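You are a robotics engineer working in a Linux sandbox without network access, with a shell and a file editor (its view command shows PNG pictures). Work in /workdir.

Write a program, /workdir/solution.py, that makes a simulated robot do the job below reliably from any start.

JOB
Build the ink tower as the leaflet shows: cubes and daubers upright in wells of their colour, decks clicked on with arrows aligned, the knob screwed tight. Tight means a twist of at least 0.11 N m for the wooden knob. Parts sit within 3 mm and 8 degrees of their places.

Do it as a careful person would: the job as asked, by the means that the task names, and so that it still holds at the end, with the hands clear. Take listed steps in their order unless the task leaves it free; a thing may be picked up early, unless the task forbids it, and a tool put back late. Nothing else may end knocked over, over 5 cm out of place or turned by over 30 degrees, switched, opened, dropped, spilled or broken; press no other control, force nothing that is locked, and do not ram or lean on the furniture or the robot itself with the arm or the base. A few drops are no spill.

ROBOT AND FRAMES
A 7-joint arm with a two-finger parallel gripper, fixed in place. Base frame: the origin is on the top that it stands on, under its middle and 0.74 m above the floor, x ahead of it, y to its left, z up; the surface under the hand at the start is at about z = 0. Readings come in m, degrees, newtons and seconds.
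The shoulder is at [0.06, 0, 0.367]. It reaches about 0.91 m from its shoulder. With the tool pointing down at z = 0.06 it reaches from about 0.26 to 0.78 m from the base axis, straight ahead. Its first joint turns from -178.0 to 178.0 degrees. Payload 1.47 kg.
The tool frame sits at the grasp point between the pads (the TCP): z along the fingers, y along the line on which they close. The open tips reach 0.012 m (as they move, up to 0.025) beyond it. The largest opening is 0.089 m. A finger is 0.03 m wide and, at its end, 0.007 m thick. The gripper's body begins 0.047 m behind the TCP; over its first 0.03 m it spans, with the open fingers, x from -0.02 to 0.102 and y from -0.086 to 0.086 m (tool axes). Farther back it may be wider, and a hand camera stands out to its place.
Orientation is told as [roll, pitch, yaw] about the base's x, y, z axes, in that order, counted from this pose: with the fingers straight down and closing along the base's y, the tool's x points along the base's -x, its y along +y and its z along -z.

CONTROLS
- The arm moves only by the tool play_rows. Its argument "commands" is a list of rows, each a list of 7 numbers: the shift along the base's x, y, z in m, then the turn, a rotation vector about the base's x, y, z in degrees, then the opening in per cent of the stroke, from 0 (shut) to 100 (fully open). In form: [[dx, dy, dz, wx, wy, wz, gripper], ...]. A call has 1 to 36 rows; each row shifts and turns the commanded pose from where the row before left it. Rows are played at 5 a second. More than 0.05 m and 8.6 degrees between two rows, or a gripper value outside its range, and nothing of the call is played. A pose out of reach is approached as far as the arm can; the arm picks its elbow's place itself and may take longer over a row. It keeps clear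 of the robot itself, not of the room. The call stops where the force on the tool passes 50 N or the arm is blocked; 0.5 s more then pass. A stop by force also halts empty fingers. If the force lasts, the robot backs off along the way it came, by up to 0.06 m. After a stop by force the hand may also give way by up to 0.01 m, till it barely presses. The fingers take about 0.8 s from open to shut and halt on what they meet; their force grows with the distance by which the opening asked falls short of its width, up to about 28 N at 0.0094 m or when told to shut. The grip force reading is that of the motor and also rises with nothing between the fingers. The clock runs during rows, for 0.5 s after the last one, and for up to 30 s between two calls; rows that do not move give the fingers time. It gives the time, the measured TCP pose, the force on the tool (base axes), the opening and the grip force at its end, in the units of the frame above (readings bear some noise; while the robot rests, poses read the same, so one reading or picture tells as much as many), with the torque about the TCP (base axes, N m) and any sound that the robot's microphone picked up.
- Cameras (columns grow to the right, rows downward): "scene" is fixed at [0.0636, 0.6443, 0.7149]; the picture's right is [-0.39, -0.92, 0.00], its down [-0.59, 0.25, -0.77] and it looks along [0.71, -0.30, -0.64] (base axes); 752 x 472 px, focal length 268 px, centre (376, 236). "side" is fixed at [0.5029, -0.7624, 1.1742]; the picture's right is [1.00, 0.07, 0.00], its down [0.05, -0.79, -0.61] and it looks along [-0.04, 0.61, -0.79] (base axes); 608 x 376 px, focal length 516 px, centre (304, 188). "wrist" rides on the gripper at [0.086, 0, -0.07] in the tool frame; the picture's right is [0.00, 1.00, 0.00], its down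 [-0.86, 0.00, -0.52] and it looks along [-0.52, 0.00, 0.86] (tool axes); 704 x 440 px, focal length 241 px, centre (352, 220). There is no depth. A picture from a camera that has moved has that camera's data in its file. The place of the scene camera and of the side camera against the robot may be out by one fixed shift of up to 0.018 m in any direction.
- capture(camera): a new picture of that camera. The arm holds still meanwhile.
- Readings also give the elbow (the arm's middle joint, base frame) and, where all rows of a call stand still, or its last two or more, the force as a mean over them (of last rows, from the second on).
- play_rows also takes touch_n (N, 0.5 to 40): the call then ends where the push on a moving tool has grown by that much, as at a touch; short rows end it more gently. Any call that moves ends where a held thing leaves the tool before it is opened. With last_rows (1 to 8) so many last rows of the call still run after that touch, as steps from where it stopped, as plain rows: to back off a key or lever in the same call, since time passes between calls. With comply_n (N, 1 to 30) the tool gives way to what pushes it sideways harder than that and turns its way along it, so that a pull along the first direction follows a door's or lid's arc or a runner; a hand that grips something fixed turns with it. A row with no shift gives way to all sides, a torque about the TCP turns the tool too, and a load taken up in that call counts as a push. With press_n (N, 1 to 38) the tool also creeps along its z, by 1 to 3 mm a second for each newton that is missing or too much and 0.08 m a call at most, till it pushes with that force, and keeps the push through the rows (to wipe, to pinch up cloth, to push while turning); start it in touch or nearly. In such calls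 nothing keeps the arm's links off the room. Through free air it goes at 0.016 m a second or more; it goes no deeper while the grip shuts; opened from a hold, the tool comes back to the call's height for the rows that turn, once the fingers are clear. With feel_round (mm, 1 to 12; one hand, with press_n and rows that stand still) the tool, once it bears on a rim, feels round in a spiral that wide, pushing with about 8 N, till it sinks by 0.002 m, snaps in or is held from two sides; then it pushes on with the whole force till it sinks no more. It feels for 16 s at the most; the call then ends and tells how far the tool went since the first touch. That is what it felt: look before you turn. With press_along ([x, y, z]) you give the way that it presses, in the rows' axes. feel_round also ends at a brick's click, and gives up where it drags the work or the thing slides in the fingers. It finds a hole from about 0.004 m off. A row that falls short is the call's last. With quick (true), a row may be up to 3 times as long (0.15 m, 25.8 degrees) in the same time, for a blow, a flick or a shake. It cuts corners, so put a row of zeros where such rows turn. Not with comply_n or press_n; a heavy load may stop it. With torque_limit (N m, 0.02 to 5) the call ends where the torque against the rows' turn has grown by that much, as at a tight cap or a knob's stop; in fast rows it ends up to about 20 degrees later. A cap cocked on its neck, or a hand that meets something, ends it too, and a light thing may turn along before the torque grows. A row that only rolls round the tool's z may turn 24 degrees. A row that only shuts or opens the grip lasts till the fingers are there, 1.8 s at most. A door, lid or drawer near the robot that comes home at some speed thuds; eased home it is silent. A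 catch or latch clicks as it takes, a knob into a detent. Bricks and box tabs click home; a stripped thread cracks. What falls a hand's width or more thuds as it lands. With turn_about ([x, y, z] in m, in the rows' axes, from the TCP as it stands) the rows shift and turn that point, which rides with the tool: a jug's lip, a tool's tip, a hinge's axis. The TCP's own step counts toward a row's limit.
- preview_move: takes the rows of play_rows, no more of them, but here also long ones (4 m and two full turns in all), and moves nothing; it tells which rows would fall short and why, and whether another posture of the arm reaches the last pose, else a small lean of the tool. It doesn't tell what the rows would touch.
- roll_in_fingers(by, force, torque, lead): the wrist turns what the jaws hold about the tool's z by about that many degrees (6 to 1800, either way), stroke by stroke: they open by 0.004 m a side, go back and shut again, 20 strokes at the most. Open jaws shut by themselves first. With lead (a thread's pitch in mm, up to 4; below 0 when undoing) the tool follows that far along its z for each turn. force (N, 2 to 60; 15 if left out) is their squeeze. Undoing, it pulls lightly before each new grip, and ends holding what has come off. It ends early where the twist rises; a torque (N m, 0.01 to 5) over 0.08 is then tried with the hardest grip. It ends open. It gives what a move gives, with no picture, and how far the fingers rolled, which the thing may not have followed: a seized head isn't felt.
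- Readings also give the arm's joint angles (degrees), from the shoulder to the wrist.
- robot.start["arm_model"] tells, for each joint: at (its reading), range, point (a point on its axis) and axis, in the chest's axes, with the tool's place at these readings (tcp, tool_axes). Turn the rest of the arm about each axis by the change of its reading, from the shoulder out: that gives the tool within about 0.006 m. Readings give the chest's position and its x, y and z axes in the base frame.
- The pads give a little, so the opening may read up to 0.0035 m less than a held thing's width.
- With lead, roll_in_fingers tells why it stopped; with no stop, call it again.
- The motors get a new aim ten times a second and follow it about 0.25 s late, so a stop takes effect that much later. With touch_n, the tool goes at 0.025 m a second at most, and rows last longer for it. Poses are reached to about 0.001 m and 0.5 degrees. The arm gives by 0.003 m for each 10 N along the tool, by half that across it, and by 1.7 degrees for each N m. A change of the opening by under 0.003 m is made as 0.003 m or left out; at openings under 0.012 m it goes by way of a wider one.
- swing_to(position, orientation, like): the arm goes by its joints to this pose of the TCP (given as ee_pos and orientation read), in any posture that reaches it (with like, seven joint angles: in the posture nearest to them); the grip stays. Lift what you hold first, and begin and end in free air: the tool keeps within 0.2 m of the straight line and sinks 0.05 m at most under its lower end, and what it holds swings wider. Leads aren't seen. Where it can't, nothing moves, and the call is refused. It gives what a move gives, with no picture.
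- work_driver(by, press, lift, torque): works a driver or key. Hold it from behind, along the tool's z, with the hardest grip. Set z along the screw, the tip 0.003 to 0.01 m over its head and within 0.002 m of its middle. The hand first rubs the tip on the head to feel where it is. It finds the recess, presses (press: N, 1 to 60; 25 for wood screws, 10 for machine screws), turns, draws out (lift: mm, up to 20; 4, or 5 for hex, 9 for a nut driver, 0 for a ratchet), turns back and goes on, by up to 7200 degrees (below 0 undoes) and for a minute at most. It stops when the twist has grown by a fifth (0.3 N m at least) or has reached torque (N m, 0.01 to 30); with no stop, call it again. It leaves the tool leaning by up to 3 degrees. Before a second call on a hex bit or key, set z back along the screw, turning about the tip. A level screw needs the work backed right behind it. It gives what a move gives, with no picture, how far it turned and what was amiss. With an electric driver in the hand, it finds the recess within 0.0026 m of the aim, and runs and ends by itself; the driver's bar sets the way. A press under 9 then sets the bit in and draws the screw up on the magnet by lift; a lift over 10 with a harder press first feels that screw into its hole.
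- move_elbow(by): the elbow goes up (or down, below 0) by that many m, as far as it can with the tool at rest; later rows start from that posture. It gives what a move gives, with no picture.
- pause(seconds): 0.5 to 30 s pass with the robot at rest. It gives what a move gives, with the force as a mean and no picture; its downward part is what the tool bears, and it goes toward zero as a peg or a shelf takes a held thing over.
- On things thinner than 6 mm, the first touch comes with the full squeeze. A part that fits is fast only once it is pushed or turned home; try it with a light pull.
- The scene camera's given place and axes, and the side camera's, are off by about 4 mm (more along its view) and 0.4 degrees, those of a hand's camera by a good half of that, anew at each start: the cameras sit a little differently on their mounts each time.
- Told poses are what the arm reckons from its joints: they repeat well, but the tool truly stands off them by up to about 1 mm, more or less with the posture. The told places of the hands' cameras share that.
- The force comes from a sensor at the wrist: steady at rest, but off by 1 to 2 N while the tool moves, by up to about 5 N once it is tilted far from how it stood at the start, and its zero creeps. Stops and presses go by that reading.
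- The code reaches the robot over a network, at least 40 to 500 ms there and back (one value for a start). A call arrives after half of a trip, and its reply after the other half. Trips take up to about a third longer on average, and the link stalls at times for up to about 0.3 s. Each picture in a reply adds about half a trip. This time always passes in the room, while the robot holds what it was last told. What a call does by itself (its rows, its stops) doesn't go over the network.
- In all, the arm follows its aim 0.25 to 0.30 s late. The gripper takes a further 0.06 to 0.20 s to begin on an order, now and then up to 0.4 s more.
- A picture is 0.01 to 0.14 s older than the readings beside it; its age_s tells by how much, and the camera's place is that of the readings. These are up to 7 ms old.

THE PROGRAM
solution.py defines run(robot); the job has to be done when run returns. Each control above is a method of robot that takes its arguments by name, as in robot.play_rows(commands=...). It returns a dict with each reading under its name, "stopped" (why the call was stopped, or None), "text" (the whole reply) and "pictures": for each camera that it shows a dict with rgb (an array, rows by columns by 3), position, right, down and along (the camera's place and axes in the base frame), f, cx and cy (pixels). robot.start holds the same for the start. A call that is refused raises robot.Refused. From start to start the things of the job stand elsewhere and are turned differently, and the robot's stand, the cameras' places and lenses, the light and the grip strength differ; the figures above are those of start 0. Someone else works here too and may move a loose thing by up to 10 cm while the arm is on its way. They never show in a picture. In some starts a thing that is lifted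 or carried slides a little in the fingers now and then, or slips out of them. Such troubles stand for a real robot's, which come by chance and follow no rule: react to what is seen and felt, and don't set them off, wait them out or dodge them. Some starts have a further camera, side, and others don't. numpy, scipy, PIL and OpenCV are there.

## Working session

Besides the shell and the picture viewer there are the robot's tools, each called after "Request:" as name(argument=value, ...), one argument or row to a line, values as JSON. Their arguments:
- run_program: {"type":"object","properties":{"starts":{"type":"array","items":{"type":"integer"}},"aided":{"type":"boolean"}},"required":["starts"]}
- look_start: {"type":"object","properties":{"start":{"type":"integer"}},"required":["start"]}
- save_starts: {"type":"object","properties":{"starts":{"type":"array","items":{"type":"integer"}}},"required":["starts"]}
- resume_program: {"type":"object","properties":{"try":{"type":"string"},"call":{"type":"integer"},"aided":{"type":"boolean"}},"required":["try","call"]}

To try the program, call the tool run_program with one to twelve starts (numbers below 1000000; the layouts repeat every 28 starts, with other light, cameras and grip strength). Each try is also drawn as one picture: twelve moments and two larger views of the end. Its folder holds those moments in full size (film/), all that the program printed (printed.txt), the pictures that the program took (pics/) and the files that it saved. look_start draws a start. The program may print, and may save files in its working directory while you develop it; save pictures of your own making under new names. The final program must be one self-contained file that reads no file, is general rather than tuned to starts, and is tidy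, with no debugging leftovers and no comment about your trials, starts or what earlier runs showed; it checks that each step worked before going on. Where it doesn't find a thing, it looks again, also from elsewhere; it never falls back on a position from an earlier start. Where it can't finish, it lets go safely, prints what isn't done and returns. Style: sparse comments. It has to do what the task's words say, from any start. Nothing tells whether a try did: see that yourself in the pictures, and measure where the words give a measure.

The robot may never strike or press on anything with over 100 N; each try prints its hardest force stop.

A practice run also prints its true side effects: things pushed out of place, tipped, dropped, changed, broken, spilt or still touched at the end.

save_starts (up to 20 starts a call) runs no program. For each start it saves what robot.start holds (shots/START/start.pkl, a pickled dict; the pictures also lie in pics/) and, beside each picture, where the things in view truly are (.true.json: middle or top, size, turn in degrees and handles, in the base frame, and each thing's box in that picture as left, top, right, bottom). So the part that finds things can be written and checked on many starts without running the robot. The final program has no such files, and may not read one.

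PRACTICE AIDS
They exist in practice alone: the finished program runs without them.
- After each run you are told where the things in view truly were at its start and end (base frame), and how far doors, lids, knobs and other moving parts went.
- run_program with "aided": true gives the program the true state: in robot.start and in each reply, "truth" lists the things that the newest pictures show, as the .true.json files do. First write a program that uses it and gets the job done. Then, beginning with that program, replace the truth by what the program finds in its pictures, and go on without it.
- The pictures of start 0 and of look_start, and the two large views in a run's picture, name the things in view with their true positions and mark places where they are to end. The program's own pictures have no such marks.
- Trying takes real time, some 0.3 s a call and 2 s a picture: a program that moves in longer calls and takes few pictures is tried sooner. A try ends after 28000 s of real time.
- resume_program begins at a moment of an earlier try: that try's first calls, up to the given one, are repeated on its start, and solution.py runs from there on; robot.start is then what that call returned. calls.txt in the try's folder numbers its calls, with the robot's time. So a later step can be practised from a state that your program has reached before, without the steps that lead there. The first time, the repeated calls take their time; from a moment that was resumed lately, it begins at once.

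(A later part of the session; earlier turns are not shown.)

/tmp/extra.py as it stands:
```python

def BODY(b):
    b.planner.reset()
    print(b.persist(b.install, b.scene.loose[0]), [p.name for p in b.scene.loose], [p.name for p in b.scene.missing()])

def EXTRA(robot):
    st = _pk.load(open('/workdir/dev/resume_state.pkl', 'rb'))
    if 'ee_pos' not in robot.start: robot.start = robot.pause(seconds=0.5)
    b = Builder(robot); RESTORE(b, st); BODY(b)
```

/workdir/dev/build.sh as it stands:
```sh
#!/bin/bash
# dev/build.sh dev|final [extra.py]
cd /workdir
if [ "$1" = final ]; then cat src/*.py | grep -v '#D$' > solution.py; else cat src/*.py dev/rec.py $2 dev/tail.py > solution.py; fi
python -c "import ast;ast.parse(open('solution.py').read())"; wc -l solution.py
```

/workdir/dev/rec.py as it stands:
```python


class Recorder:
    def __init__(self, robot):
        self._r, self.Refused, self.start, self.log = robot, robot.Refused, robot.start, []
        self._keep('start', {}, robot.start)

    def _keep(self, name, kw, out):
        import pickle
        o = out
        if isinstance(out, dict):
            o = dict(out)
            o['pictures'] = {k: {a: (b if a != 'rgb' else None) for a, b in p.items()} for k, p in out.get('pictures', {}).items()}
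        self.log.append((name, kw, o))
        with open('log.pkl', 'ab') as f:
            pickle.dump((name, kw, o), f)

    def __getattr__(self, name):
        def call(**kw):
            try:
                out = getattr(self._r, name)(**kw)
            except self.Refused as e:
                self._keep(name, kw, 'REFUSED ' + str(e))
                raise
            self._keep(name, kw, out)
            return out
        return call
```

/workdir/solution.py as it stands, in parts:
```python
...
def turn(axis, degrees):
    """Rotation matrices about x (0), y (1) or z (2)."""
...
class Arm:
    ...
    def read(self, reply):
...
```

```bash
cd /workdir; dev/build.sh final; grep -nE "LOG|NCALL|_tb|#D|open\(|pickle|truth|import " solution.py; awk 'length>135' solution.py | wc -l; python3 -m pyflakes solution.py 2>&1 | head; python3 -c "import ast;ast.parse(open('solution.py').read());print('ok')"; grep -n "#" solution.py | cut -c1-170; cp solution.py dev/final_v1.py; sed -n 1,30p solution.py
```

```text
2164 solution.py
6:import copy
7:from collections import namedtuple
9:import cv2
10:import numpy as np
11:from scipy.spatial import ConvexHull
12:from scipy.spatial.transform import Rotation
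2
python3.13: No module named pyflakes
ok
26:# ---------------------------------------------------------------- poses
86:# ---------------------------------------------------------------- arm and hand
201:# ---------------------------------------------------------------- models of the parts
368:# ---------------------------------------------------------------- pictures
741:# ---------------------------------------------------------------- the things on the table
743:# width: between the fingers; hold: the heights between which the part has that width; tips: the
744:# fingertips' height in an upright grip; depth: how far the part sinks into its place;
745:# repeat: its symmetry in degrees, 0 if it is round; rests: the leans at which it can lie on
746:# the table; inks: the colours it comes in.
922:            # Only its colours and its arrow tell a deck's quarter turns apart.
1049:# ---------------------------------------------------------------- planning
1051:# A way to stand at a part: the tool's pose there, the pose it comes from, and the posture for that.
1070:        # With the upper arm upright, joints 1 and 3 trade angles too fast for the coarse steps.
1360:# ---------------------------------------------------------------- the robot
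1488:# ---------------------------------------------------------------- the job
1490:TIGHT = 0.22  # N m, twice the least that counts as tight
1503:    # ---- looking
1590:        # It has not shown lying anywhere, so the next search also takes it for standing.
1633:    # ---- choosing
1698:    # ---- handling
1842:            # A deck would hide the tower from straight above.
1932:        # Single strokes from one start keep the last joint off its stop, where the elbow would swing instead.
2051:            # The fingers come in by touch, so they may as well brush the things beside the part.
2084:        # A deck or the knob has proved fast by now, which counts for more than a picture.
2120:            except Exception as trouble:  # a refused call or a failed fit must not leave the hand full either
"""Builds the ink tower: cubes, decks, daubers and knob, in the leaflet's order.

Parts are found by matching solid models to the pictures, the hand camera is calibrated
on the tower base, and each step is checked by touch and by sight. Lengths are in metres.
"""
import copy
from collections import namedtuple

import cv2
import numpy as np
from scipy.spatial import ConvexHull
from scipy.spatial.transform import Rotation

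MM = 0.001
UP = np.array([0.0, 0.0, 1.0])


class Trouble(Exception):
    """A step did not work out."""


class HemmedIn(Trouble):
    """The hand cannot get at a part."""


# ---------------------------------------------------------------- poses

def turn(axis, degrees):
    """Rotation matrices about x (0), y (1) or z (2)."""
    a = np.radians(degrees)
```

Request:
run_program(
  starts=[400,401,402,403,404,405,406,407,408,409,410,411],
)

```text
start 400: the program ran to its end; ended at 982 s after 439 calls; force stops 0; side effects: none; picture: runs/042_start400/film.png
truly, at the start (base frame, m): tower base middle [0.32, -0.248, 0.03], turned 118.0 degrees; sealed pink cube middle [0.365, 0.256, 0.011], turned -101.0 degrees; sealed orange cube middle [0.47, -0.286, 0.011], turned 31.0 degrees; sealed red cube middle [0.306, 0.191, 0.011], turned 15.0 degrees; sealed purple cube middle [0.324, 0.128, 0.011], turned -125.0 degrees; sealed yellow cube middle [0.436, 0.014, 0.011], turned -9.0 degrees; sealed green cube middle [0.809, -0.282, 0.011], turned -174.0 degrees; sealed teal cube middle [0.422, 0.14, 0.011], turned 120.0 degrees; sealed blue cube middle [0.763, -0.207, 0.011], turned 143.0 degrees; pink dauber middle [0.598, -0.346, 0.02], turned 102.0 degrees; red dauber middle [0.314, 0.327, 0.02], turned -146.0 degrees; green dauber middle [0.67, -0.352, 0.02], turned -156.0 degrees; blue dauber middle [0.255, 0.004, 0.02], turned 3.0 degrees; cube deck middle [0.512, -0.064, 0.025], turned -101.0 degrees; dauber deck middle [0.606, -0.178, 0.033], turned 42.0 degrees; wooden knob middle [0.634, -0.392, 0.015], turned -159.0 degrees
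truly, at the end (base frame, m): tower base middle [0.321, -0.249, 0.03], turned 118.0 degrees; sealed pink cube middle [0.36, -0.261, 0.026], turned -151.0 degrees; sealed orange cube middle [0.332, -0.21, 0.026], turned 29.0 degrees; sealed red cube middle [0.282, -0.236, 0.026], turned 118.0 degrees; sealed purple cube middle [0.309, -0.288, 0.026], turned -151.0 degrees; sealed yellow cube middle [0.36, -0.261, 0.067], turned -151.0 degrees; sealed green cube middle [0.332, -0.21, 0.067], turned -151.0 degrees; sealed teal cube middle [0.282, -0.236, 0.067], turned -152.0 degrees; sealed blue cube middle [0.309, -0.288, 0.067], turned 29.0 degrees; pink dauber middle [0.36, -0.261, 0.117], turned 161.0 degrees; red dauber middle [0.333, -0.21, 0.117], turned 177.0 degrees; green dauber middle [0.282, -0.237, 0.117], turned -68.0 degrees; blue dauber middle [0.309, -0.289, 0.117], turned 62.0 degrees; cube deck middle [0.321, -0.249, 0.076], turned 118.0 degrees; dauber deck middle [0.321, -0.249, 0.125], turned 118.0 degrees; wooden knob middle [0.321, -0.249, 0.164], turned -160.0 degrees
The tower is built and its knob is tight.

start 401: the program ran to its end; ended at 1052 s after 446 calls; force stops 0; side effects: none; picture: runs/042_start401/film.png
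truly, at the start (base frame, m): tower base middle [0.165, -0.345, 0.03], turned 3.0 degrees; sealed pink cube middle [0.347, -0.252, 0.011], turned 109.0 degrees; sealed orange cube middle [0.358, -0.739, 0.011], turned 71.0 degrees; sealed red cube middle [0.448, 0.146, 0.011], turned 58.0 degrees; sealed purple cube middle [0.371, -0.355, 0.011], turned 140.0 degrees; sealed yellow cube middle [0.456, 0.032, 0.011], turned -149.0 degrees; sealed green cube middle [0.432, -0.671, 0.011], turned -118.0 degrees; sealed teal cube middle [0.332, -0.083, 0.011], turned -133.0 degrees; sealed blue cube middle [0.516, -0.603, 0.011], turned 121.0 degrees; pink dauber middle [0.112, -0.448, 0.02], turned -159.0 degrees; red dauber middle [0.318, -0.03, 0.02], turned 63.0 degrees; green dauber middle [0.199, -0.474, 0.02], turned -26.0 degrees; blue dauber middle [0.349, -0.168, 0.02], turned 110.0 degrees; cube deck middle [0.245, -0.201, 0.025], turned 75.0 degrees; dauber deck middle [0.367, -0.57, 0.033], turned 101.0 degrees; wooden knob middle [0.263, -0.57, 0.015], turned -99.0 degrees
truly, at the end (base frame, m): tower base middle [0.165, -0.345, 0.03], turned 3.0 degrees; sealed pink cube middle [0.138, -0.375, 0.026], turned -178.0 degrees; sealed orange cube middle [0.195, -0.373, 0.026], turned -87.0 degrees; sealed red cube middle [0.193, -0.315, 0.026], turned -177.0 degrees; sealed purple cube middle [0.135, -0.318, 0.026], turned 93.0 degrees; sealed yellow cube middle [0.137, -0.376, 0.067], turned 93.0 degrees; sealed green cube middle [0.195, -0.372, 0.067], turned 2.0 degrees; sealed teal cube middle [0.192, -0.315, 0.067], turned 3.0 degrees; sealed blue cube middle [0.134, -0.318, 0.067], turned 93.0 degrees; pink dauber middle [0.138, -0.376, 0.117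], turned -6.0 degrees; red dauber middle [0.196, -0.373, 0.117], turned 126.0 degrees; green dauber middle [0.193, -0.315, 0.117], turned -83.0 degrees; blue dauber middle [0.135, -0.318, 0.117], turned 143.0 degrees; cube deck middle [0.165, -0.345, 0.076], turned 3.0 degrees; dauber deck middle [0.165, -0.345, 0.125], turned 3.0 degrees; wooden knob middle [0.165, -0.345, 0.164], turned -96.0 degrees
The tower is built and its knob is tight.

start 402: the program ran to its end; ended at 1163 s after 470 calls; force stops 0; side effects: none; picture: runs/042_start402/film.png
truly, at the start (base frame, m): tower base middle [0.286, 0.004, 0.03], turned -24.0 degrees; sealed pink cube middle [0.116, 0.33, 0.011], turned -28.0 degrees; sealed orange cube middle [0.721, -0.101, 0.011], turned 122.0 degrees; sealed red cube middle [0.063, 0.252, 0.011], turned -47.0 degrees; sealed purple cube middle [0.277, 0.406, 0.011], turned 122.0 degrees; sealed yellow cube middle [0.272, 0.538, 0.011], turned 21.0 degrees; sealed green cube middle [0.328, -0.234, 0.011], turned -135.0 degrees; sealed teal cube middle [0.293, 0.155, 0.011], turned -145.0 degrees; sealed blue cube middle [0.376, -0.143, 0.011], turned 140.0 degrees; pink dauber middle [0.684, 0.042, 0.02], turned -70.0 degrees; red dauber middle [0.389, 0.184, 0.02], turned -21.0 degrees; green dauber middle [0.409, 0.218, 0.02], turned -29.0 degrees; blue dauber middle [0.073, 0.443, 0.02], turned -132.0 degrees; cube deck middle [0.248, 0.299, 0.025], turned 130.0 degrees; dauber deck middle [0.532, -0.024, 0.033], turned -141.0 degrees; wooden knob middle [0.695, -0.044, 0.015], turned 176.0 degrees
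truly, at the end (base frame, m): tower base middle [0.34, 0.0, 0.03], turned -23.0 degrees; sealed pink cube middle [0.301, -0.015, 0.026], turned 67.0 degrees; sealed orange cube middle [0.355, -0.038, 0.026], turned 67.0 degrees; sealed red cube middle [0.378, 0.014, 0.026], turned 157.0 degrees; sealed purple cube middle [0.325, 0.038, 0.026], turned 67.0 degrees; sealed yellow cube middle [0.302, -0.015, 0.067], turned 157.0 degrees; sealed green cube middle [0.355, -0.038, 0.067], turned -113.0 degrees; sealed teal cube middle [0.378, 0.015, 0.067], turned -23.0 degrees; sealed blue cube middle [0.325, 0.037, 0.067], turned 157.0 degrees; pink dauber middle [0.303, -0.016, 0.117], turned -33.0 degrees; red dauber middle [0.356, -0.039, 0.117], turned 16.0 degrees; green dauber middle [0.378, 0.015, 0.117], turned 45.0 degrees; blue dauber middle [0.325, 0.037, 0.117], turned -154.0 degrees; cube deck middle [0.34, 0.0, 0.076], turned -23.0 degrees; dauber deck middle [0.34, 0.0, 0.125], turned -23.0 degrees; wooden knob middle [0.34, 0.0, 0.164], turned -117.0 degrees
Trouble: the fingers did not get a proper hold of the pink cube
The tower is built and its knob is tight.

start 403: the program ran to its end; ended at 1337 s after 634 calls; force stops 0; side effects: none; picture: runs/042_start403/film.png
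truly, at the start (base frame, m): tower base middle [0.264, 0.118, 0.03], turned 37.0 degrees; sealed pink cube middle [0.628, 0.007, 0.011], turned 49.0 degrees; sealed orange cube middle [0.31, -0.035, 0.011], turned -33.0 degrees; sealed red cube middle [0.615, 0.305, 0.011], turned 54.0 degrees; sealed purple cube middle [0.491, -0.098, 0.011], turned 7.0 degrees; sealed yellow cube middle [0.712, 0.319, 0.011], turned 131.0 degrees; sealed green cube middle [0.21, -0.188, 0.011], turned -1.0 degrees; sealed teal cube middle [0.685, 0.087, 0.011], turned 166.0 degrees; sealed blue cube middle [0.207, -0.089, 0.011], turned 153.0 degrees; pink dauber middle [0.541, -0.047, 0.02], turned -123.0 degrees; red dauber middle [0.487, 0.065, 0.02], turned -57.0 degrees; green dauber middle [0.329, -0.312, 0.02], turned -124.0 degrees; blue dauber middle [0.787, 0.134, 0.02], turned 13.0 degrees; cube deck middle [0.495, 0.214, 0.025], turned -62.0 degrees; dauber deck middle [0.408, -0.167, 0.033], turned -59.0 degrees; wooden knob middle [0.564, 0.083, 0.015], turned -154.0 degrees
truly, at the end (base frame, m): tower base middle [0.309, 0.129, 0.03], turned 36.0 degrees; sealed pink cube middle [0.303, 0.089, 0.026], turned 36.0 degrees; sealed orange cube middle [0.35, 0.123, 0.026], turned 36.0 degrees; sealed red cube middle [0.316, 0.17, 0.026], turned -144.0 degrees; sealed purple cube middle [0.269, 0.135, 0.026], turned 36.0 degrees; sealed yellow cube middle [0.303, 0.089, 0.067], turned -144.0 degrees; sealed green cube middle [0.349, 0.123, 0.067], turned 36.0 degrees; sealed teal cube middle [0.316, 0.17, 0.067], turned 36.0 degrees; sealed blue cube middle [0.269, 0.135, 0.067], turned 126.0 degrees; pink dauber middle [0.303, 0.088, 0.117], turned -136.0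 degrees; red dauber middle [0.35, 0.123, 0.117], turned -111.0 degrees; green dauber middle [0.315, 0.171, 0.117], turned 7.0 degrees; blue dauber middle [0.269, 0.136, 0.117], turned 19.0 degrees; cube deck middle [0.309, 0.129, 0.076], turned 36.0 degrees; dauber deck middle [0.309, 0.129, 0.125], turned 36.0 degrees; wooden knob middle [0.309, 0.129, 0.164], turned -118.0 degrees
Trouble: the pink dauber slipped out of the fingers
Trouble: the pink dauber slipped out of the fingers
Trouble: there is no clear way
Trouble: the red dauber slipped out of the fingers
Trouble: the green dauber slipped out of the fingers
The tower is built and its knob is tight.

start 404: the program ran to its end; ended at 956 s after 498 calls; force stops 0; side effects: none; picture: runs/042_start404/film.png
truly, at the start (base frame, m): tower base middle [0.361, 0.109, 0.03], turned 11.0 degrees; sealed pink cube middle [0.075, 0.428, 0.011], turned 175.0 degrees; sealed orange cube middle [0.533, 0.163, 0.011], turned 71.0 degrees; sealed red cube middle [0.017, 0.479, 0.011], turned -110.0 degrees; sealed purple cube middle [0.173, 0.088, 0.011], turned 95.0 degrees; sealed yellow cube middle [0.273, 0.222, 0.011], turned -140.0 degrees; sealed green cube middle [0.608, 0.291, 0.011], turned -106.0 degrees; sealed teal cube middle [0.017, 0.259, 0.011], turned 138.0 degrees; sealed blue cube middle [0.502, 0.007, 0.011], turned -112.0 degrees; pink dauber middle [0.779, 0.271, 0.02], turned -2.0 degrees; red dauber middle [-0.125, 0.284, 0.02], turned 170.0 degrees; green dauber middle [0.595, 0.16, 0.02], turned 114.0 degrees; blue dauber middle [0.263, 0.298, 0.02], turned -68.0 degrees; cube deck middle [0.132, 0.29, 0.025], turned -49.0 degrees; dauber deck middle [0.401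, 0.281, 0.033], turned 71.0 degrees; wooden knob middle [0.631, 0.41, 0.015], turned 14.0 degrees
truly, at the end (base frame, m): tower base middle [0.361, 0.109, 0.03], turned 11.0 degrees; sealed pink cube middle [0.339, 0.075, 0.026], turned 101.0 degrees; sealed orange cube middle [0.395, 0.087, 0.026], turned -79.0 degrees; sealed red cube middle [0.385, 0.143, 0.026], turned 11.0 degrees; sealed purple cube middle [0.328, 0.132, 0.026], turned 11.0 degrees; sealed yellow cube middle [0.339, 0.076, 0.067], turned -169.0 degrees; sealed green cube middle [0.396, 0.087, 0.067], turned -79.0 degrees; sealed teal cube middle [0.384, 0.143, 0.067], turned -79.0 degrees; sealed blue cube middle [0.328, 0.132, 0.067], turned -79.0 degrees; pink dauber middle [0.339, 0.075, 0.117], turned 39.0 degrees; red dauber middle [0.395, 0.087, 0.117], turned -149.0 degrees; green dauber middle [0.384, 0.143, 0.117], turned -115.0 degrees; blue dauber middle [0.328, 0.132, 0.117], turned -26.0 degrees; cube deck middle [0.361, 0.109, 0.076], turned 11.0 degrees; dauber deck middle [0.361, 0.109, 0.125], turned 11.0 degrees; wooden knob middle [0.361, 0.109, 0.164], turned 55.0 degrees
Trouble: the fingers did not get a proper hold of the orange cube
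The tower is built and its knob is tight.

start 405: the program ran to its end; ended at 960 s after 484 calls; force stops 0; side effects: none; picture: runs/042_start405/film.png
truly, at the start (base frame, m): tower base middle [0.394, 0.256, 0.03], turned 79.0 degrees; sealed pink cube middle [0.427, 0.613, 0.011], turned -79.0 degrees; sealed orange cube middle [0.265, -0.083, 0.011], turned -25.0 degrees; sealed red cube middle [0.356, 0.674, 0.011], turned 129.0 degrees; sealed purple cube middle [0.127, 0.229, 0.011], turned -64.0 degrees; sealed yellow cube middle [0.188, 0.466, 0.011], turned -28.0 degrees; sealed green cube middle [0.528, -0.004, 0.011], turned -20.0 degrees; sealed teal cube middle [0.326, 0.555, 0.011], turned -100.0 degrees; sealed blue cube middle [0.266, 0.186, 0.011], turned -83.0 degrees; pink dauber middle [0.26, 0.097, 0.02], turned -90.0 degrees; red dauber middle [0.117, 0.484, 0.02], turned 164.0 degrees; green dauber middle [0.17, 0.138, 0.02], turned -55.0 degrees; blue dauber middle [0.208, 0.545, 0.02], turned 160.0 degrees; cube deck middle [0.394, 0.435, 0.025], turned 94.0 degrees; dauber deck middle [0.348, 0.04, 0.033], turned 173.0 degrees; wooden knob middle [0.226, 0.285, 0.015], turned 151.0 degrees
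truly, at the end (base frame, m): tower base middle [0.393, 0.256, 0.03], turned 79.0 degrees; sealed pink cube middle [0.416, 0.222, 0.026], turned -101.0 degrees; sealed orange cube middle [0.427, 0.279, 0.026], turned 168.0 degrees; sealed red cube middle [0.371, 0.291, 0.026], turned -102.0 degrees; sealed purple cube middle [0.359, 0.234, 0.026], turned -12.0 degrees; sealed yellow cube middle [0.416, 0.222, 0.067], turned 78.0 degrees; sealed green cube middle [0.427, 0.279, 0.067], turned -12.0 degrees; sealed teal cube middle [0.371, 0.291, 0.067], turned 78.0 degrees; sealed blue cube middle [0.359, 0.234, 0.067], turned -102.0 degrees; pink dauber middle [0.416, 0.222, 0.117], turned 138.0 degrees; red dauber middle [0.428, 0.279, 0.117], turned -152.0 degrees; green dauber middle [0.371, 0.291, 0.117], turned -98.0 degrees; blue dauber middle [0.358, 0.234, 0.117], turned 178.0 degrees; cube deck middle [0.393, 0.256, 0.076], turned 78.0 degrees; dauber deck middle [0.393, 0.256, 0.125], turned 78.0 degrees; wooden knob middle [0.393, 0.256, 0.164], turned 139.0 degrees
The tower is built and its knob is tight.

start 406: the program ran to its end; ended at 842 s after 417 calls; force stops 0; side effects: none; picture: runs/042_start406/film.png
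truly, at the start (base frame, m): tower base middle [0.257, -0.267, 0.03], turned -88.0 degrees; sealed pink cube middle [0.369, 0.166, 0.011], turned -122.0 degrees; sealed orange cube middle [0.092, -0.457, 0.011], turned 69.0 degrees; sealed red cube middle [0.502, 0.015, 0.011], turned 0.0 degrees; sealed purple cube middle [0.373, 0.092, 0.011], turned 88.0 degrees; sealed yellow cube middle [0.273, -0.006, 0.011], turned 61.0 degrees; sealed green cube middle [0.098, -0.573, 0.011], turned 20.0 degrees; sealed teal cube middle [0.181, -0.092, 0.011], turned -95.0 degrees; sealed blue cube middle [0.436, -0.53, 0.011], turned 32.0 degrees; pink dauber middle [0.29, -0.415, 0.02], turned 62.0 degrees; red dauber middle [0.303, -0.13, 0.02], turned 20.0 degrees; green dauber middle [0.328, -0.379, 0.02], turned -8.0 degrees; blue dauber middle [0.378, 0.01, 0.02], turned 110.0 degrees; cube deck middle [0.398, -0.101, 0.025], turned -176.0 degrees; dauber deck middle [0.329, -0.51, 0.033], turned 155.0 degrees; wooden knob middle [0.083, -0.243, 0.015], turned 81.0 degrees
truly, at the end (base frame, m): tower base middle [0.257, -0.267, 0.03], turned -88.0 degrees; sealed pink cube middle [0.228, -0.24, 0.026], turned 2.0 degrees; sealed orange cube middle [0.23, -0.298, 0.026], turned 92.0 degrees; sealed red cube middle [0.288, -0.295, 0.026], turned 92.0 degrees; sealed purple cube middle [0.286, -0.237, 0.026], turned 2.0 degrees; sealed yellow cube middle [0.228, -0.24, 0.067], turned 92.0 degrees; sealed green cube middle [0.23, -0.298, 0.067], turned 92.0 degrees; sealed teal cube middle [0.287, -0.295, 0.067], turned 92.0 degrees; sealed blue cube middle [0.286, -0.237, 0.067], turned 2.0 degrees; pink dauber middle [0.227, -0.24, 0.117], turned 125.0 degrees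; red dauber middle [0.23, -0.298, 0.117], turned 82.0 degrees; green dauber middle [0.288, -0.295, 0.117], turned 84.0 degrees; blue dauber middle [0.285, -0.237, 0.117], turned 113.0 degrees; cube deck middle [0.257, -0.267, 0.076], turned -88.0 degrees; dauber deck middle [0.257, -0.267, 0.125], turned -87.0 degrees; wooden knob middle [0.257, -0.267, 0.164], turned -157.0 degrees
The tower is built and its knob is tight.

start 407: the program ran to its end; ended at 957 s after 473 calls; force stops 0; side effects: none; picture: runs/042_start407/film.png
truly, at the start (base frame, m): tower base middle [0.312, 0.368, 0.03], turned 177.0 degrees; sealed pink cube middle [0.295, 0.587, 0.011], turned -126.0 degrees; sealed orange cube middle [0.37, 0.21, 0.011], turned -86.0 degrees; sealed red cube middle [0.388, 0.734, 0.011], turned 161.0 degrees; sealed purple cube middle [0.489, 0.693, 0.011], turned -4.0 degrees; sealed yellow cube middle [0.205, 0.741, 0.011], turned -14.0 degrees; sealed green cube middle [0.506, 0.125, 0.011], turned 27.0 degrees; sealed teal cube middle [0.203, 0.405, 0.011], turned 90.0 degrees; sealed blue cube middle [0.233, -0.033, 0.011], turned 144.0 degrees; pink dauber middle [0.255, 0.082, 0.02], turned -149.0 degrees; red dauber middle [0.316, 0.518, 0.02], turned 45.0 degrees; green dauber middle [0.383, 0.162, 0.02], turned -150.0 degrees; blue dauber middle [0.246, 0.529, 0.02], turned -172.0 degrees; cube deck middle [0.428, 0.5, 0.025], turned -90.0 degrees; dauber deck middle [0.069, 0.3, 0.033], turned 101.0 degrees; wooden knob middle [0.204, 0.468, 0.015], turned 145.0 degrees
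truly, at the end (base frame, m): tower base middle [0.312, 0.368, 0.03], turned 177.0 degrees; sealed pink cube middle [0.343, 0.395, 0.026], turned -3.0 degrees; sealed orange cube middle [0.286, 0.399, 0.026], turned -93.0 degrees; sealed red cube middle [0.282, 0.341, 0.026], turned 177.0 degrees; sealed purple cube middle [0.34, 0.338, 0.026], turned 177.0 degrees; sealed yellow cube middle [0.343, 0.396, 0.067], turned 178.0 degrees; sealed green cube middle [0.285, 0.398, 0.067], turned -2.0 degrees; sealed teal cube middle [0.282, 0.341, 0.067], turned -3.0 degrees; sealed blue cube middle [0.34, 0.338, 0.067], turned -93.0 degrees; pink dauber middle [0.343, 0.395, 0.117], turned -2.0 degrees; red dauber middle [0.285, 0.399, 0.117], turned 163.0 degrees; green dauber middle [0.283, 0.341, 0.117], turned -63.0 degrees; blue dauber middle [0.341, 0.338, 0.117], turned -85.0 degrees; cube deck middle [0.312, 0.368, 0.076], turned 177.0 degrees; dauber deck middle [0.312, 0.368, 0.125], turned 177.0 degrees; wooden knob middle [0.312, 0.368, 0.164], turned 113.0 degrees
The tower is built and its knob is tight.

start 408: the program ran to its end; ended at 1072 s after 456 calls; force stops 0; side effects: none; picture: runs/042_start408/film.png
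truly, at the start (base frame, m): tower base middle [0.218, -0.227, 0.03], turned -83.0 degrees; sealed pink cube middle [0.338, 0.262, 0.011], turned 9.0 degrees; sealed orange cube middle [0.32, -0.435, 0.011], turned 176.0 degrees; sealed red cube middle [0.413, -0.005, 0.011], turned -123.0 degrees; sealed purple cube middle [0.416, 0.143, 0.011], turned 10.0 degrees; sealed yellow cube middle [0.345, 0.101, 0.011], turned -9.0 degrees; sealed green cube middle [0.364, -0.24, 0.011], turned 94.0 degrees; sealed teal cube middle [0.221, -0.071, 0.011], turned 85.0 degrees; sealed blue cube middle [0.277, -0.379, 0.011], turned -33.0 degrees; pink dauber middle [0.385, -0.526, 0.02], turned -21.0 degrees; red dauber middle [0.19, -0.019, 0.02], turned 178.0 degrees; green dauber middle [0.303, -0.544, 0.02], turned 174.0 degrees; blue dauber middle [0.275, 0.24, 0.02], turned 1.0 degrees; cube deck middle [0.374, -0.109, 0.025], turned -170.0 degrees; dauber deck middle [0.21, -0.649, 0.033], turned -127.0 degrees; wooden knob middle [0.184, -0.405, 0.015], turned -62.0 degrees
truly, at the end (base frame, m): tower base middle [0.219, -0.227, 0.03], turned -83.0 degrees; sealed pink cube middle [0.186, -0.202, 0.026], turned 6.0 degrees; sealed orange cube middle [0.194, -0.26, 0.026], turned 6.0 degrees; sealed red cube middle [0.251, -0.253, 0.026], turned 7.0 degrees; sealed purple cube middle [0.243, -0.195, 0.026], turned 97.0 degrees; sealed yellow cube middle [0.186, -0.202, 0.067], turned 6.0 degrees; sealed green cube middle [0.193, -0.26, 0.067], turned 96.0 degrees; sealed teal cube middle [0.25, -0.253, 0.067], turned -83.0 degrees; sealed blue cube middle [0.244, -0.195, 0.067], turned 6.0 degrees; pink dauber middle [0.187, -0.202, 0.117], turned 104.0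 degrees; red dauber middle [0.194, -0.259, 0.117], turned -176.0 degrees; green dauber middle [0.251, -0.254, 0.117], turned -59.0 degrees; blue dauber middle [0.244, -0.196, 0.117], turned -53.0 degrees; cube deck middle [0.219, -0.227, 0.076], turned -83.0 degrees; dauber deck middle [0.219, -0.227, 0.125], turned -83.0 degrees; wooden knob middle [0.219, -0.227, 0.164], turned 33.0 degrees
Trouble: the fingers did not get a proper hold of the purple cube
The tower is built and its knob is tight.

start 409: the program ran to its end; ended at 976 s after 462 calls; force stops 0; side effects: none; picture: runs/042_start409/film.png
truly, at the start (base frame, m): tower base middle [0.22, -0.288, 0.03], turned -95.0 degrees; sealed pink cube middle [0.463, 0.022, 0.011], turned 124.0 degrees; sealed orange cube middle [0.029, -0.369, 0.011], turned 0.0 degrees; sealed red cube middle [0.221, -0.133, 0.011], turned 140.0 degrees; sealed purple cube middle [0.294, -0.152, 0.011], turned 17.0 degrees; sealed yellow cube middle [0.373, 0.03, 0.011], turned -130.0 degrees; sealed green cube middle [0.324, -0.496, 0.011], turned -161.0 degrees; sealed teal cube middle [0.306, 0.19, 0.011], turned 73.0 degrees; sealed blue cube middle [0.088, -0.37, 0.011], turned -172.0 degrees; pink dauber middle [0.257, -0.597, 0.02], turned -163.0 degrees; red dauber middle [0.218, -0.007, 0.02], turned -124.0 degrees; green dauber middle [0.437, -0.644, 0.02], turned 178.0 degrees; blue dauber middle [0.381, -0.216, 0.02], turned -142.0 degrees; cube deck middle [0.397, -0.094, 0.025], turned 70.0 degrees; dauber deck middle [0.411, -0.341, 0.033], turned 54.0 degrees; wooden knob middle [0.259, -0.423, 0.015], turned 136.0 degrees
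truly, at the end (base frame, m): tower base middle [0.22, -0.288, 0.03], turned -95.0 degrees; sealed pink cube middle [0.194, -0.256, 0.026], turned -95.0 degrees; sealed orange cube middle [0.189, -0.315, 0.026], turned -5.0 degrees; sealed red cube middle [0.247, -0.32, 0.026], turned -5.0 degrees; sealed purple cube middle [0.252, -0.262, 0.026], turned -5.0 degrees; sealed yellow cube middle [0.194, -0.257, 0.067], turned -5.0 degrees; sealed green cube middle [0.189, -0.315, 0.067], turned 175.0 degrees; sealed teal cube middle [0.246, -0.32, 0.067], turned 175.0 degrees; sealed blue cube middle [0.252, -0.262, 0.067], turned 174.0 degrees; pink dauber middle [0.195, -0.257, 0.117], turned -19.0 degrees; red dauber middle [0.19, -0.314, 0.117], turned -99.0 degrees; green dauber middle [0.247, -0.319, 0.117], turned 53.0 degrees; blue dauber middle [0.252, -0.263, 0.117], turned -147.0 degrees; cube deck middle [0.22, -0.288, 0.076], turned -95.0 degrees; dauber deck middle [0.22, -0.288, 0.125], turned -95.0 degrees; wooden knob middle [0.22, -0.288, 0.164], turned -168.0 degrees
The tower is built and its knob is tight.

start 410: the program ran to its end; ended at 925 s after 462 calls; force stops 0; side effects: none; picture: runs/042_start410/film.png
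truly, at the start (base frame, m): tower base middle [0.286, -0.343, 0.03], turned -155.0 degrees; sealed pink cube middle [0.121, -0.308, 0.011], turned -125.0 degrees; sealed orange cube middle [0.057, -0.423, 0.011], turned 149.0 degrees; sealed red cube middle [0.209, 0.07, 0.011], turned -82.0 degrees; sealed purple cube middle [0.019, -0.306, 0.011], turned -40.0 degrees; sealed yellow cube middle [0.443, -0.024, 0.011], turned -121.0 degrees; sealed green cube middle [0.334, -0.638, 0.011], turned 121.0 degrees; sealed teal cube middle [0.27, 0.06, 0.011], turned -6.0 degrees; sealed blue cube middle [0.318, -0.711, 0.011], turned 72.0 degrees; pink dauber middle [0.132, -0.731, 0.02], turned -176.0 degrees; red dauber middle [0.473, 0.071, 0.02], turned 91.0 degrees; green dauber middle [0.383, -0.585, 0.02], turned -37.0 degrees; blue dauber middle [0.35, 0.023, 0.02], turned 163.0 degrees; cube deck middle [0.221, -0.097, 0.025], turned 118.0 degrees; dauber deck middle [0.261, -0.509, 0.033], turned -37.0 degrees; wooden knob middle [0.145, -0.636, 0.015], turned -125.0 degrees
truly, at the end (base frame, m): tower base middle [0.286, -0.343, 0.03], turned -155.0 degrees; sealed pink cube middle [0.3, -0.305, 0.026], turned 24.0 degrees; sealed orange cube middle [0.248, -0.329, 0.026], turned -155.0 degrees; sealed red cube middle [0.272, -0.382, 0.026], turned -156.0 degrees; sealed purple cube middle [0.325, -0.358, 0.026], turned 25.0 degrees; sealed yellow cube middle [0.301, -0.305, 0.067], turned -66.0 degrees; sealed green cube middle [0.248, -0.329, 0.067], turned 115.0 degrees; sealed teal cube middle [0.272, -0.382, 0.067], turned -65.0 degrees; sealed blue cube middle [0.325, -0.358, 0.067], turned 115.0 degrees; pink dauber middle [0.301, -0.305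, 0.117], turned 179.0 degrees; red dauber middle [0.247, -0.329, 0.117], turned 85.0 degrees; green dauber middle [0.273, -0.381, 0.117], turned 46.0 degrees; blue dauber middle [0.325, -0.357, 0.117], turned -142.0 degrees; cube deck middle [0.286, -0.343, 0.076], turned -155.0 degrees; dauber deck middle [0.286, -0.343, 0.125], turned -155.0 degrees; wooden knob middle [0.286, -0.343, 0.164], turned 20.0 degrees
Trouble: the cube deck slipped out of the fingers
The tower is built and its knob is tight.

start 411: the program ran to its end; ended at 872 s after 439 calls; force stops 0; side effects: none; picture: runs/042_start411/film.png
truly, at the start (base frame, m): tower base middle [0.157, -0.287, 0.03], turned -85.0 degrees; sealed pink cube middle [0.263, -0.195, 0.011], turned 175.0 degrees; sealed orange cube middle [0.189, -0.401, 0.011], turned -88.0 degrees; sealed red cube middle [0.528, 0.005, 0.011], turned -159.0 degrees; sealed purple cube middle [0.465, -0.005, 0.011], turned 62.0 degrees; sealed yellow cube middle [0.357, 0.149, 0.011], turned 132.0 degrees; sealed green cube middle [0.331, -0.283, 0.011], turned 42.0 degrees; sealed teal cube middle [0.259, -0.041, 0.011], turned -121.0 degrees; sealed blue cube middle [0.317, -0.64, 0.011], turned 116.0 degrees; pink dauber middle [0.211, -0.606, 0.02], turned -131.0 degrees; red dauber middle [0.172, -0.037, 0.02], turned 132.0 degrees; green dauber middle [-0.017, -0.565, 0.02], turned -69.0 degrees; blue dauber middle [0.335, 0.043, 0.02], turned -9.0 degrees; cube deck middle [0.356, -0.163, 0.025], turned -84.0 degrees; dauber deck middle [0.224, -0.746, 0.033], turned -119.0 degrees; wooden knob middle [0.135, -0.533, 0.015], turned -34.0 degrees
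truly, at the end (base frame, m): tower base middle [0.157, -0.287, 0.03], turned -85.0 degrees; sealed pink cube middle [0.125, -0.26, 0.026], turned 5.0 degrees; sealed orange cube middle [0.131, -0.318, 0.026], turned -85.0 degrees; sealed red cube middle [0.189, -0.313, 0.026], turned -85.0 degrees; sealed purple cube middle [0.183, -0.255, 0.026], turned 95.0 degrees; sealed yellow cube middle [0.126, -0.261, 0.067], turned -175.0 degrees; sealed green cube middle [0.132, -0.318, 0.067], turned 5.0 degrees; sealed teal cube middle [0.189, -0.312, 0.067], turned 96.0 degrees; sealed blue cube middle [0.184, -0.256, 0.067], turned 95.0 degrees; pink dauber middle [0.126, -0.261, 0.117], turned -6.0 degrees; red dauber middle [0.131, -0.318, 0.117], turned 167.0 degrees; green dauber middle [0.189, -0.313, 0.117], turned 87.0 degrees; blue dauber middle [0.183, -0.255, 0.117], turned -34.0 degrees; cube deck middle [0.157, -0.287, 0.076], turned -85.0 degrees; dauber deck middle [0.157, -0.287, 0.125], turned -84.0 degrees; wooden knob middle [0.157, -0.287, 0.164], turned 31.0 degrees
The tower is built and its knob is tight.
```

```bash
cd /workdir; cmp solution.py runs/042_start403/solution.py && echo same; ls runs/042_start403; grep -n "WELL_PITCH =\|CORNERS =" solution.py
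python3 - <<'E'
import numpy as np
# end truth as reported (mm, degrees): base x y yaw | 8 cubes x y yaw | 4 daubers x y | cube deck, dauber deck x y yaw | knob x y
D={400:"321 -249 118|360 -261 -151 332 -210 29 282 -236 118 309 -288 -151 360 -261 -151 332 -210 -151 282 -236 -152 309 -288 29|360 -261 333 -210 282 -237 309 -289|321 -249 118 321 -249 118|321 -249",
401:"165 -345 3|138 -375 -178 195 -373 -87 193 -315 -177 135 -318 93 137 -376 93 195 -372 2 192 -315 3 134 -318 93|138 -376 196 -373 193 -315 135 -318|165 -345 3 165 -345 3|165 -345",
402:"340 0 -23|301 -15 67 355 -38 67 378 14 157 325 38 67 302 -15 157 355 -38 -113 378 15 -23 325 37 157|303 -16 356 -39 378 15 325 37|340 0 -23 340 0 -23|340 0",
403:"309 129 36|303 89 36 350 123 36 316 170 -144 269 135 36 303 89 -144 349 123 36 316 170 36 269 135 126|303 88 350 123 315 171 269 136|309 129 36 309 129 36|309 129",
404:"361 109 11|339 75 101 395 87 -79 385 143 11 328 132 11 339 76 -169 396 87 -79 384 143 -79 328 132 -79|339 75 395 87 384 143 328 132|361 109 11 361 109 11|361 109",
405:"393 256 79|416 222 -101 427 279 168 371 291 -102 359 234 -12 416 222 78 427 279 -12 371 291 78 359 234 -102|416 222 428 279 371 291 358 234|393 256 78 393 256 78|393 256",
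406:"257 -267 -88|228 -240 2 230 -298 92 288 -295 92 286 -237 2 228 -240 92 230 -298 92 287 -295 92 286 -237 2|227 -240 230 -298 288 -295 285 -237|257 -267 -88 257 -267 -87|257 -267",
407:"312 368 177|343 395 -3 286 399 -93 282 341 177 340 338 177 343 396 178 285 398 -2 282 341 -3 340 338 -93|343 395 285 399 283 341 341 338|312 368 177 312 368 177|312 368",
408:"219 -227 -83|186 -202 6 194 -260 6 251 -253 7 243 -195 97 186 -202 6 193 -260 96 250 -253 -83 244 -195 6|187 -202 194 -259 251 -254 244 -196|219 -227 -83 219 -227 -83|219 -227",
409:"220 -288 -95|194 -256 -95 189 -315 -5 247 -320 -5 252 -262 -5 194 -257 -5 189 -315 175 246 -320 175 252 -262 174|195 -257 190 -314 247 -319 252 -263|220 -288 -95 220 -288 -95|220 -288",
410:"286 -343 -155|300 -305 24 248 -329 -155 272 -382 -156 325 -358 25 301 -305 -66 248 -329 115 272 -382 -65 325 -358 115|301 -305 247 -329 273 -381 325 -357|286 -343 -155 286 -343 -155|286 -343",
411:"157 -287 -85|125 -260 5 131 -318 -85 189 -313 -85 183 -255 95 126 -261 -175 132 -318 5 189 -312 96 184 -256 95|126 -261 131 -318 189 -313 183 -255|157 -287 -85 157 -287 -84|157 -287"}
import importlib.util
s=importlib.util.spec_from_file_location('s','solution.py'); m=importlib.util.module_from_spec(s); s.loader.exec_module(m)
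for k,v in D.items():
    b,c,d,e,kn=[np.array(p.split(),float) for p in v.split('|')]
    R=m.turn(2,b[2])[:2,:2]; W=b[:2]+(np.array(m.CORNERS)*m.WELL_PITCH*1000)@R.T
    c=c.reshape(8,3); d=d.reshape(4,2); e=e.reshape(2,3)
    off=np.r_[np.hypot(*(c[:,:2]-np.vstack([W,W])).T),np.hypot(*(d-W).T),np.hypot(*(e[:,:2]-b[:2]).T),np.hypot(*(kn-b[:2]))]
    ang=np.r_[(c[:,2]-b[2]+45)%90-45,(e[:,2]-b[2]+180)%360-180]
    print(k,'worst offset %.1f mm, worst turn %.0f deg'%(off.max(),abs(ang).max()))
E
```

```text
same
calls.txt
film
film.png
pics
printed.txt
solution.py
210:CORNERS = np.array([(-1, -1), (1, -1), (1, 1), (-1, 1)])
211:WELL_PITCH = 0.029
400 worst offset 1.0 mm, worst turn 1 deg
401 worst offset 0.8 mm, worst turn 1 deg
402 worst offset 1.4 mm, worst turn 0 deg
403 worst offset 1.5 mm, worst turn 0 deg
404 worst offset 1.4 mm, worst turn 0 deg
405 worst offset 1.4 mm, worst turn 1 deg
406 worst offset 1.4 mm, worst turn 1 deg
407 worst offset 1.6 mm, worst turn 1 deg
408 worst offset 1.8 mm, worst turn 1 deg
409 worst offset 1.5 mm, worst turn 1 deg
410 worst offset 1.2 mm, worst turn 1 deg
411 worst offset 1.5 mm, worst turn 1 deg
```

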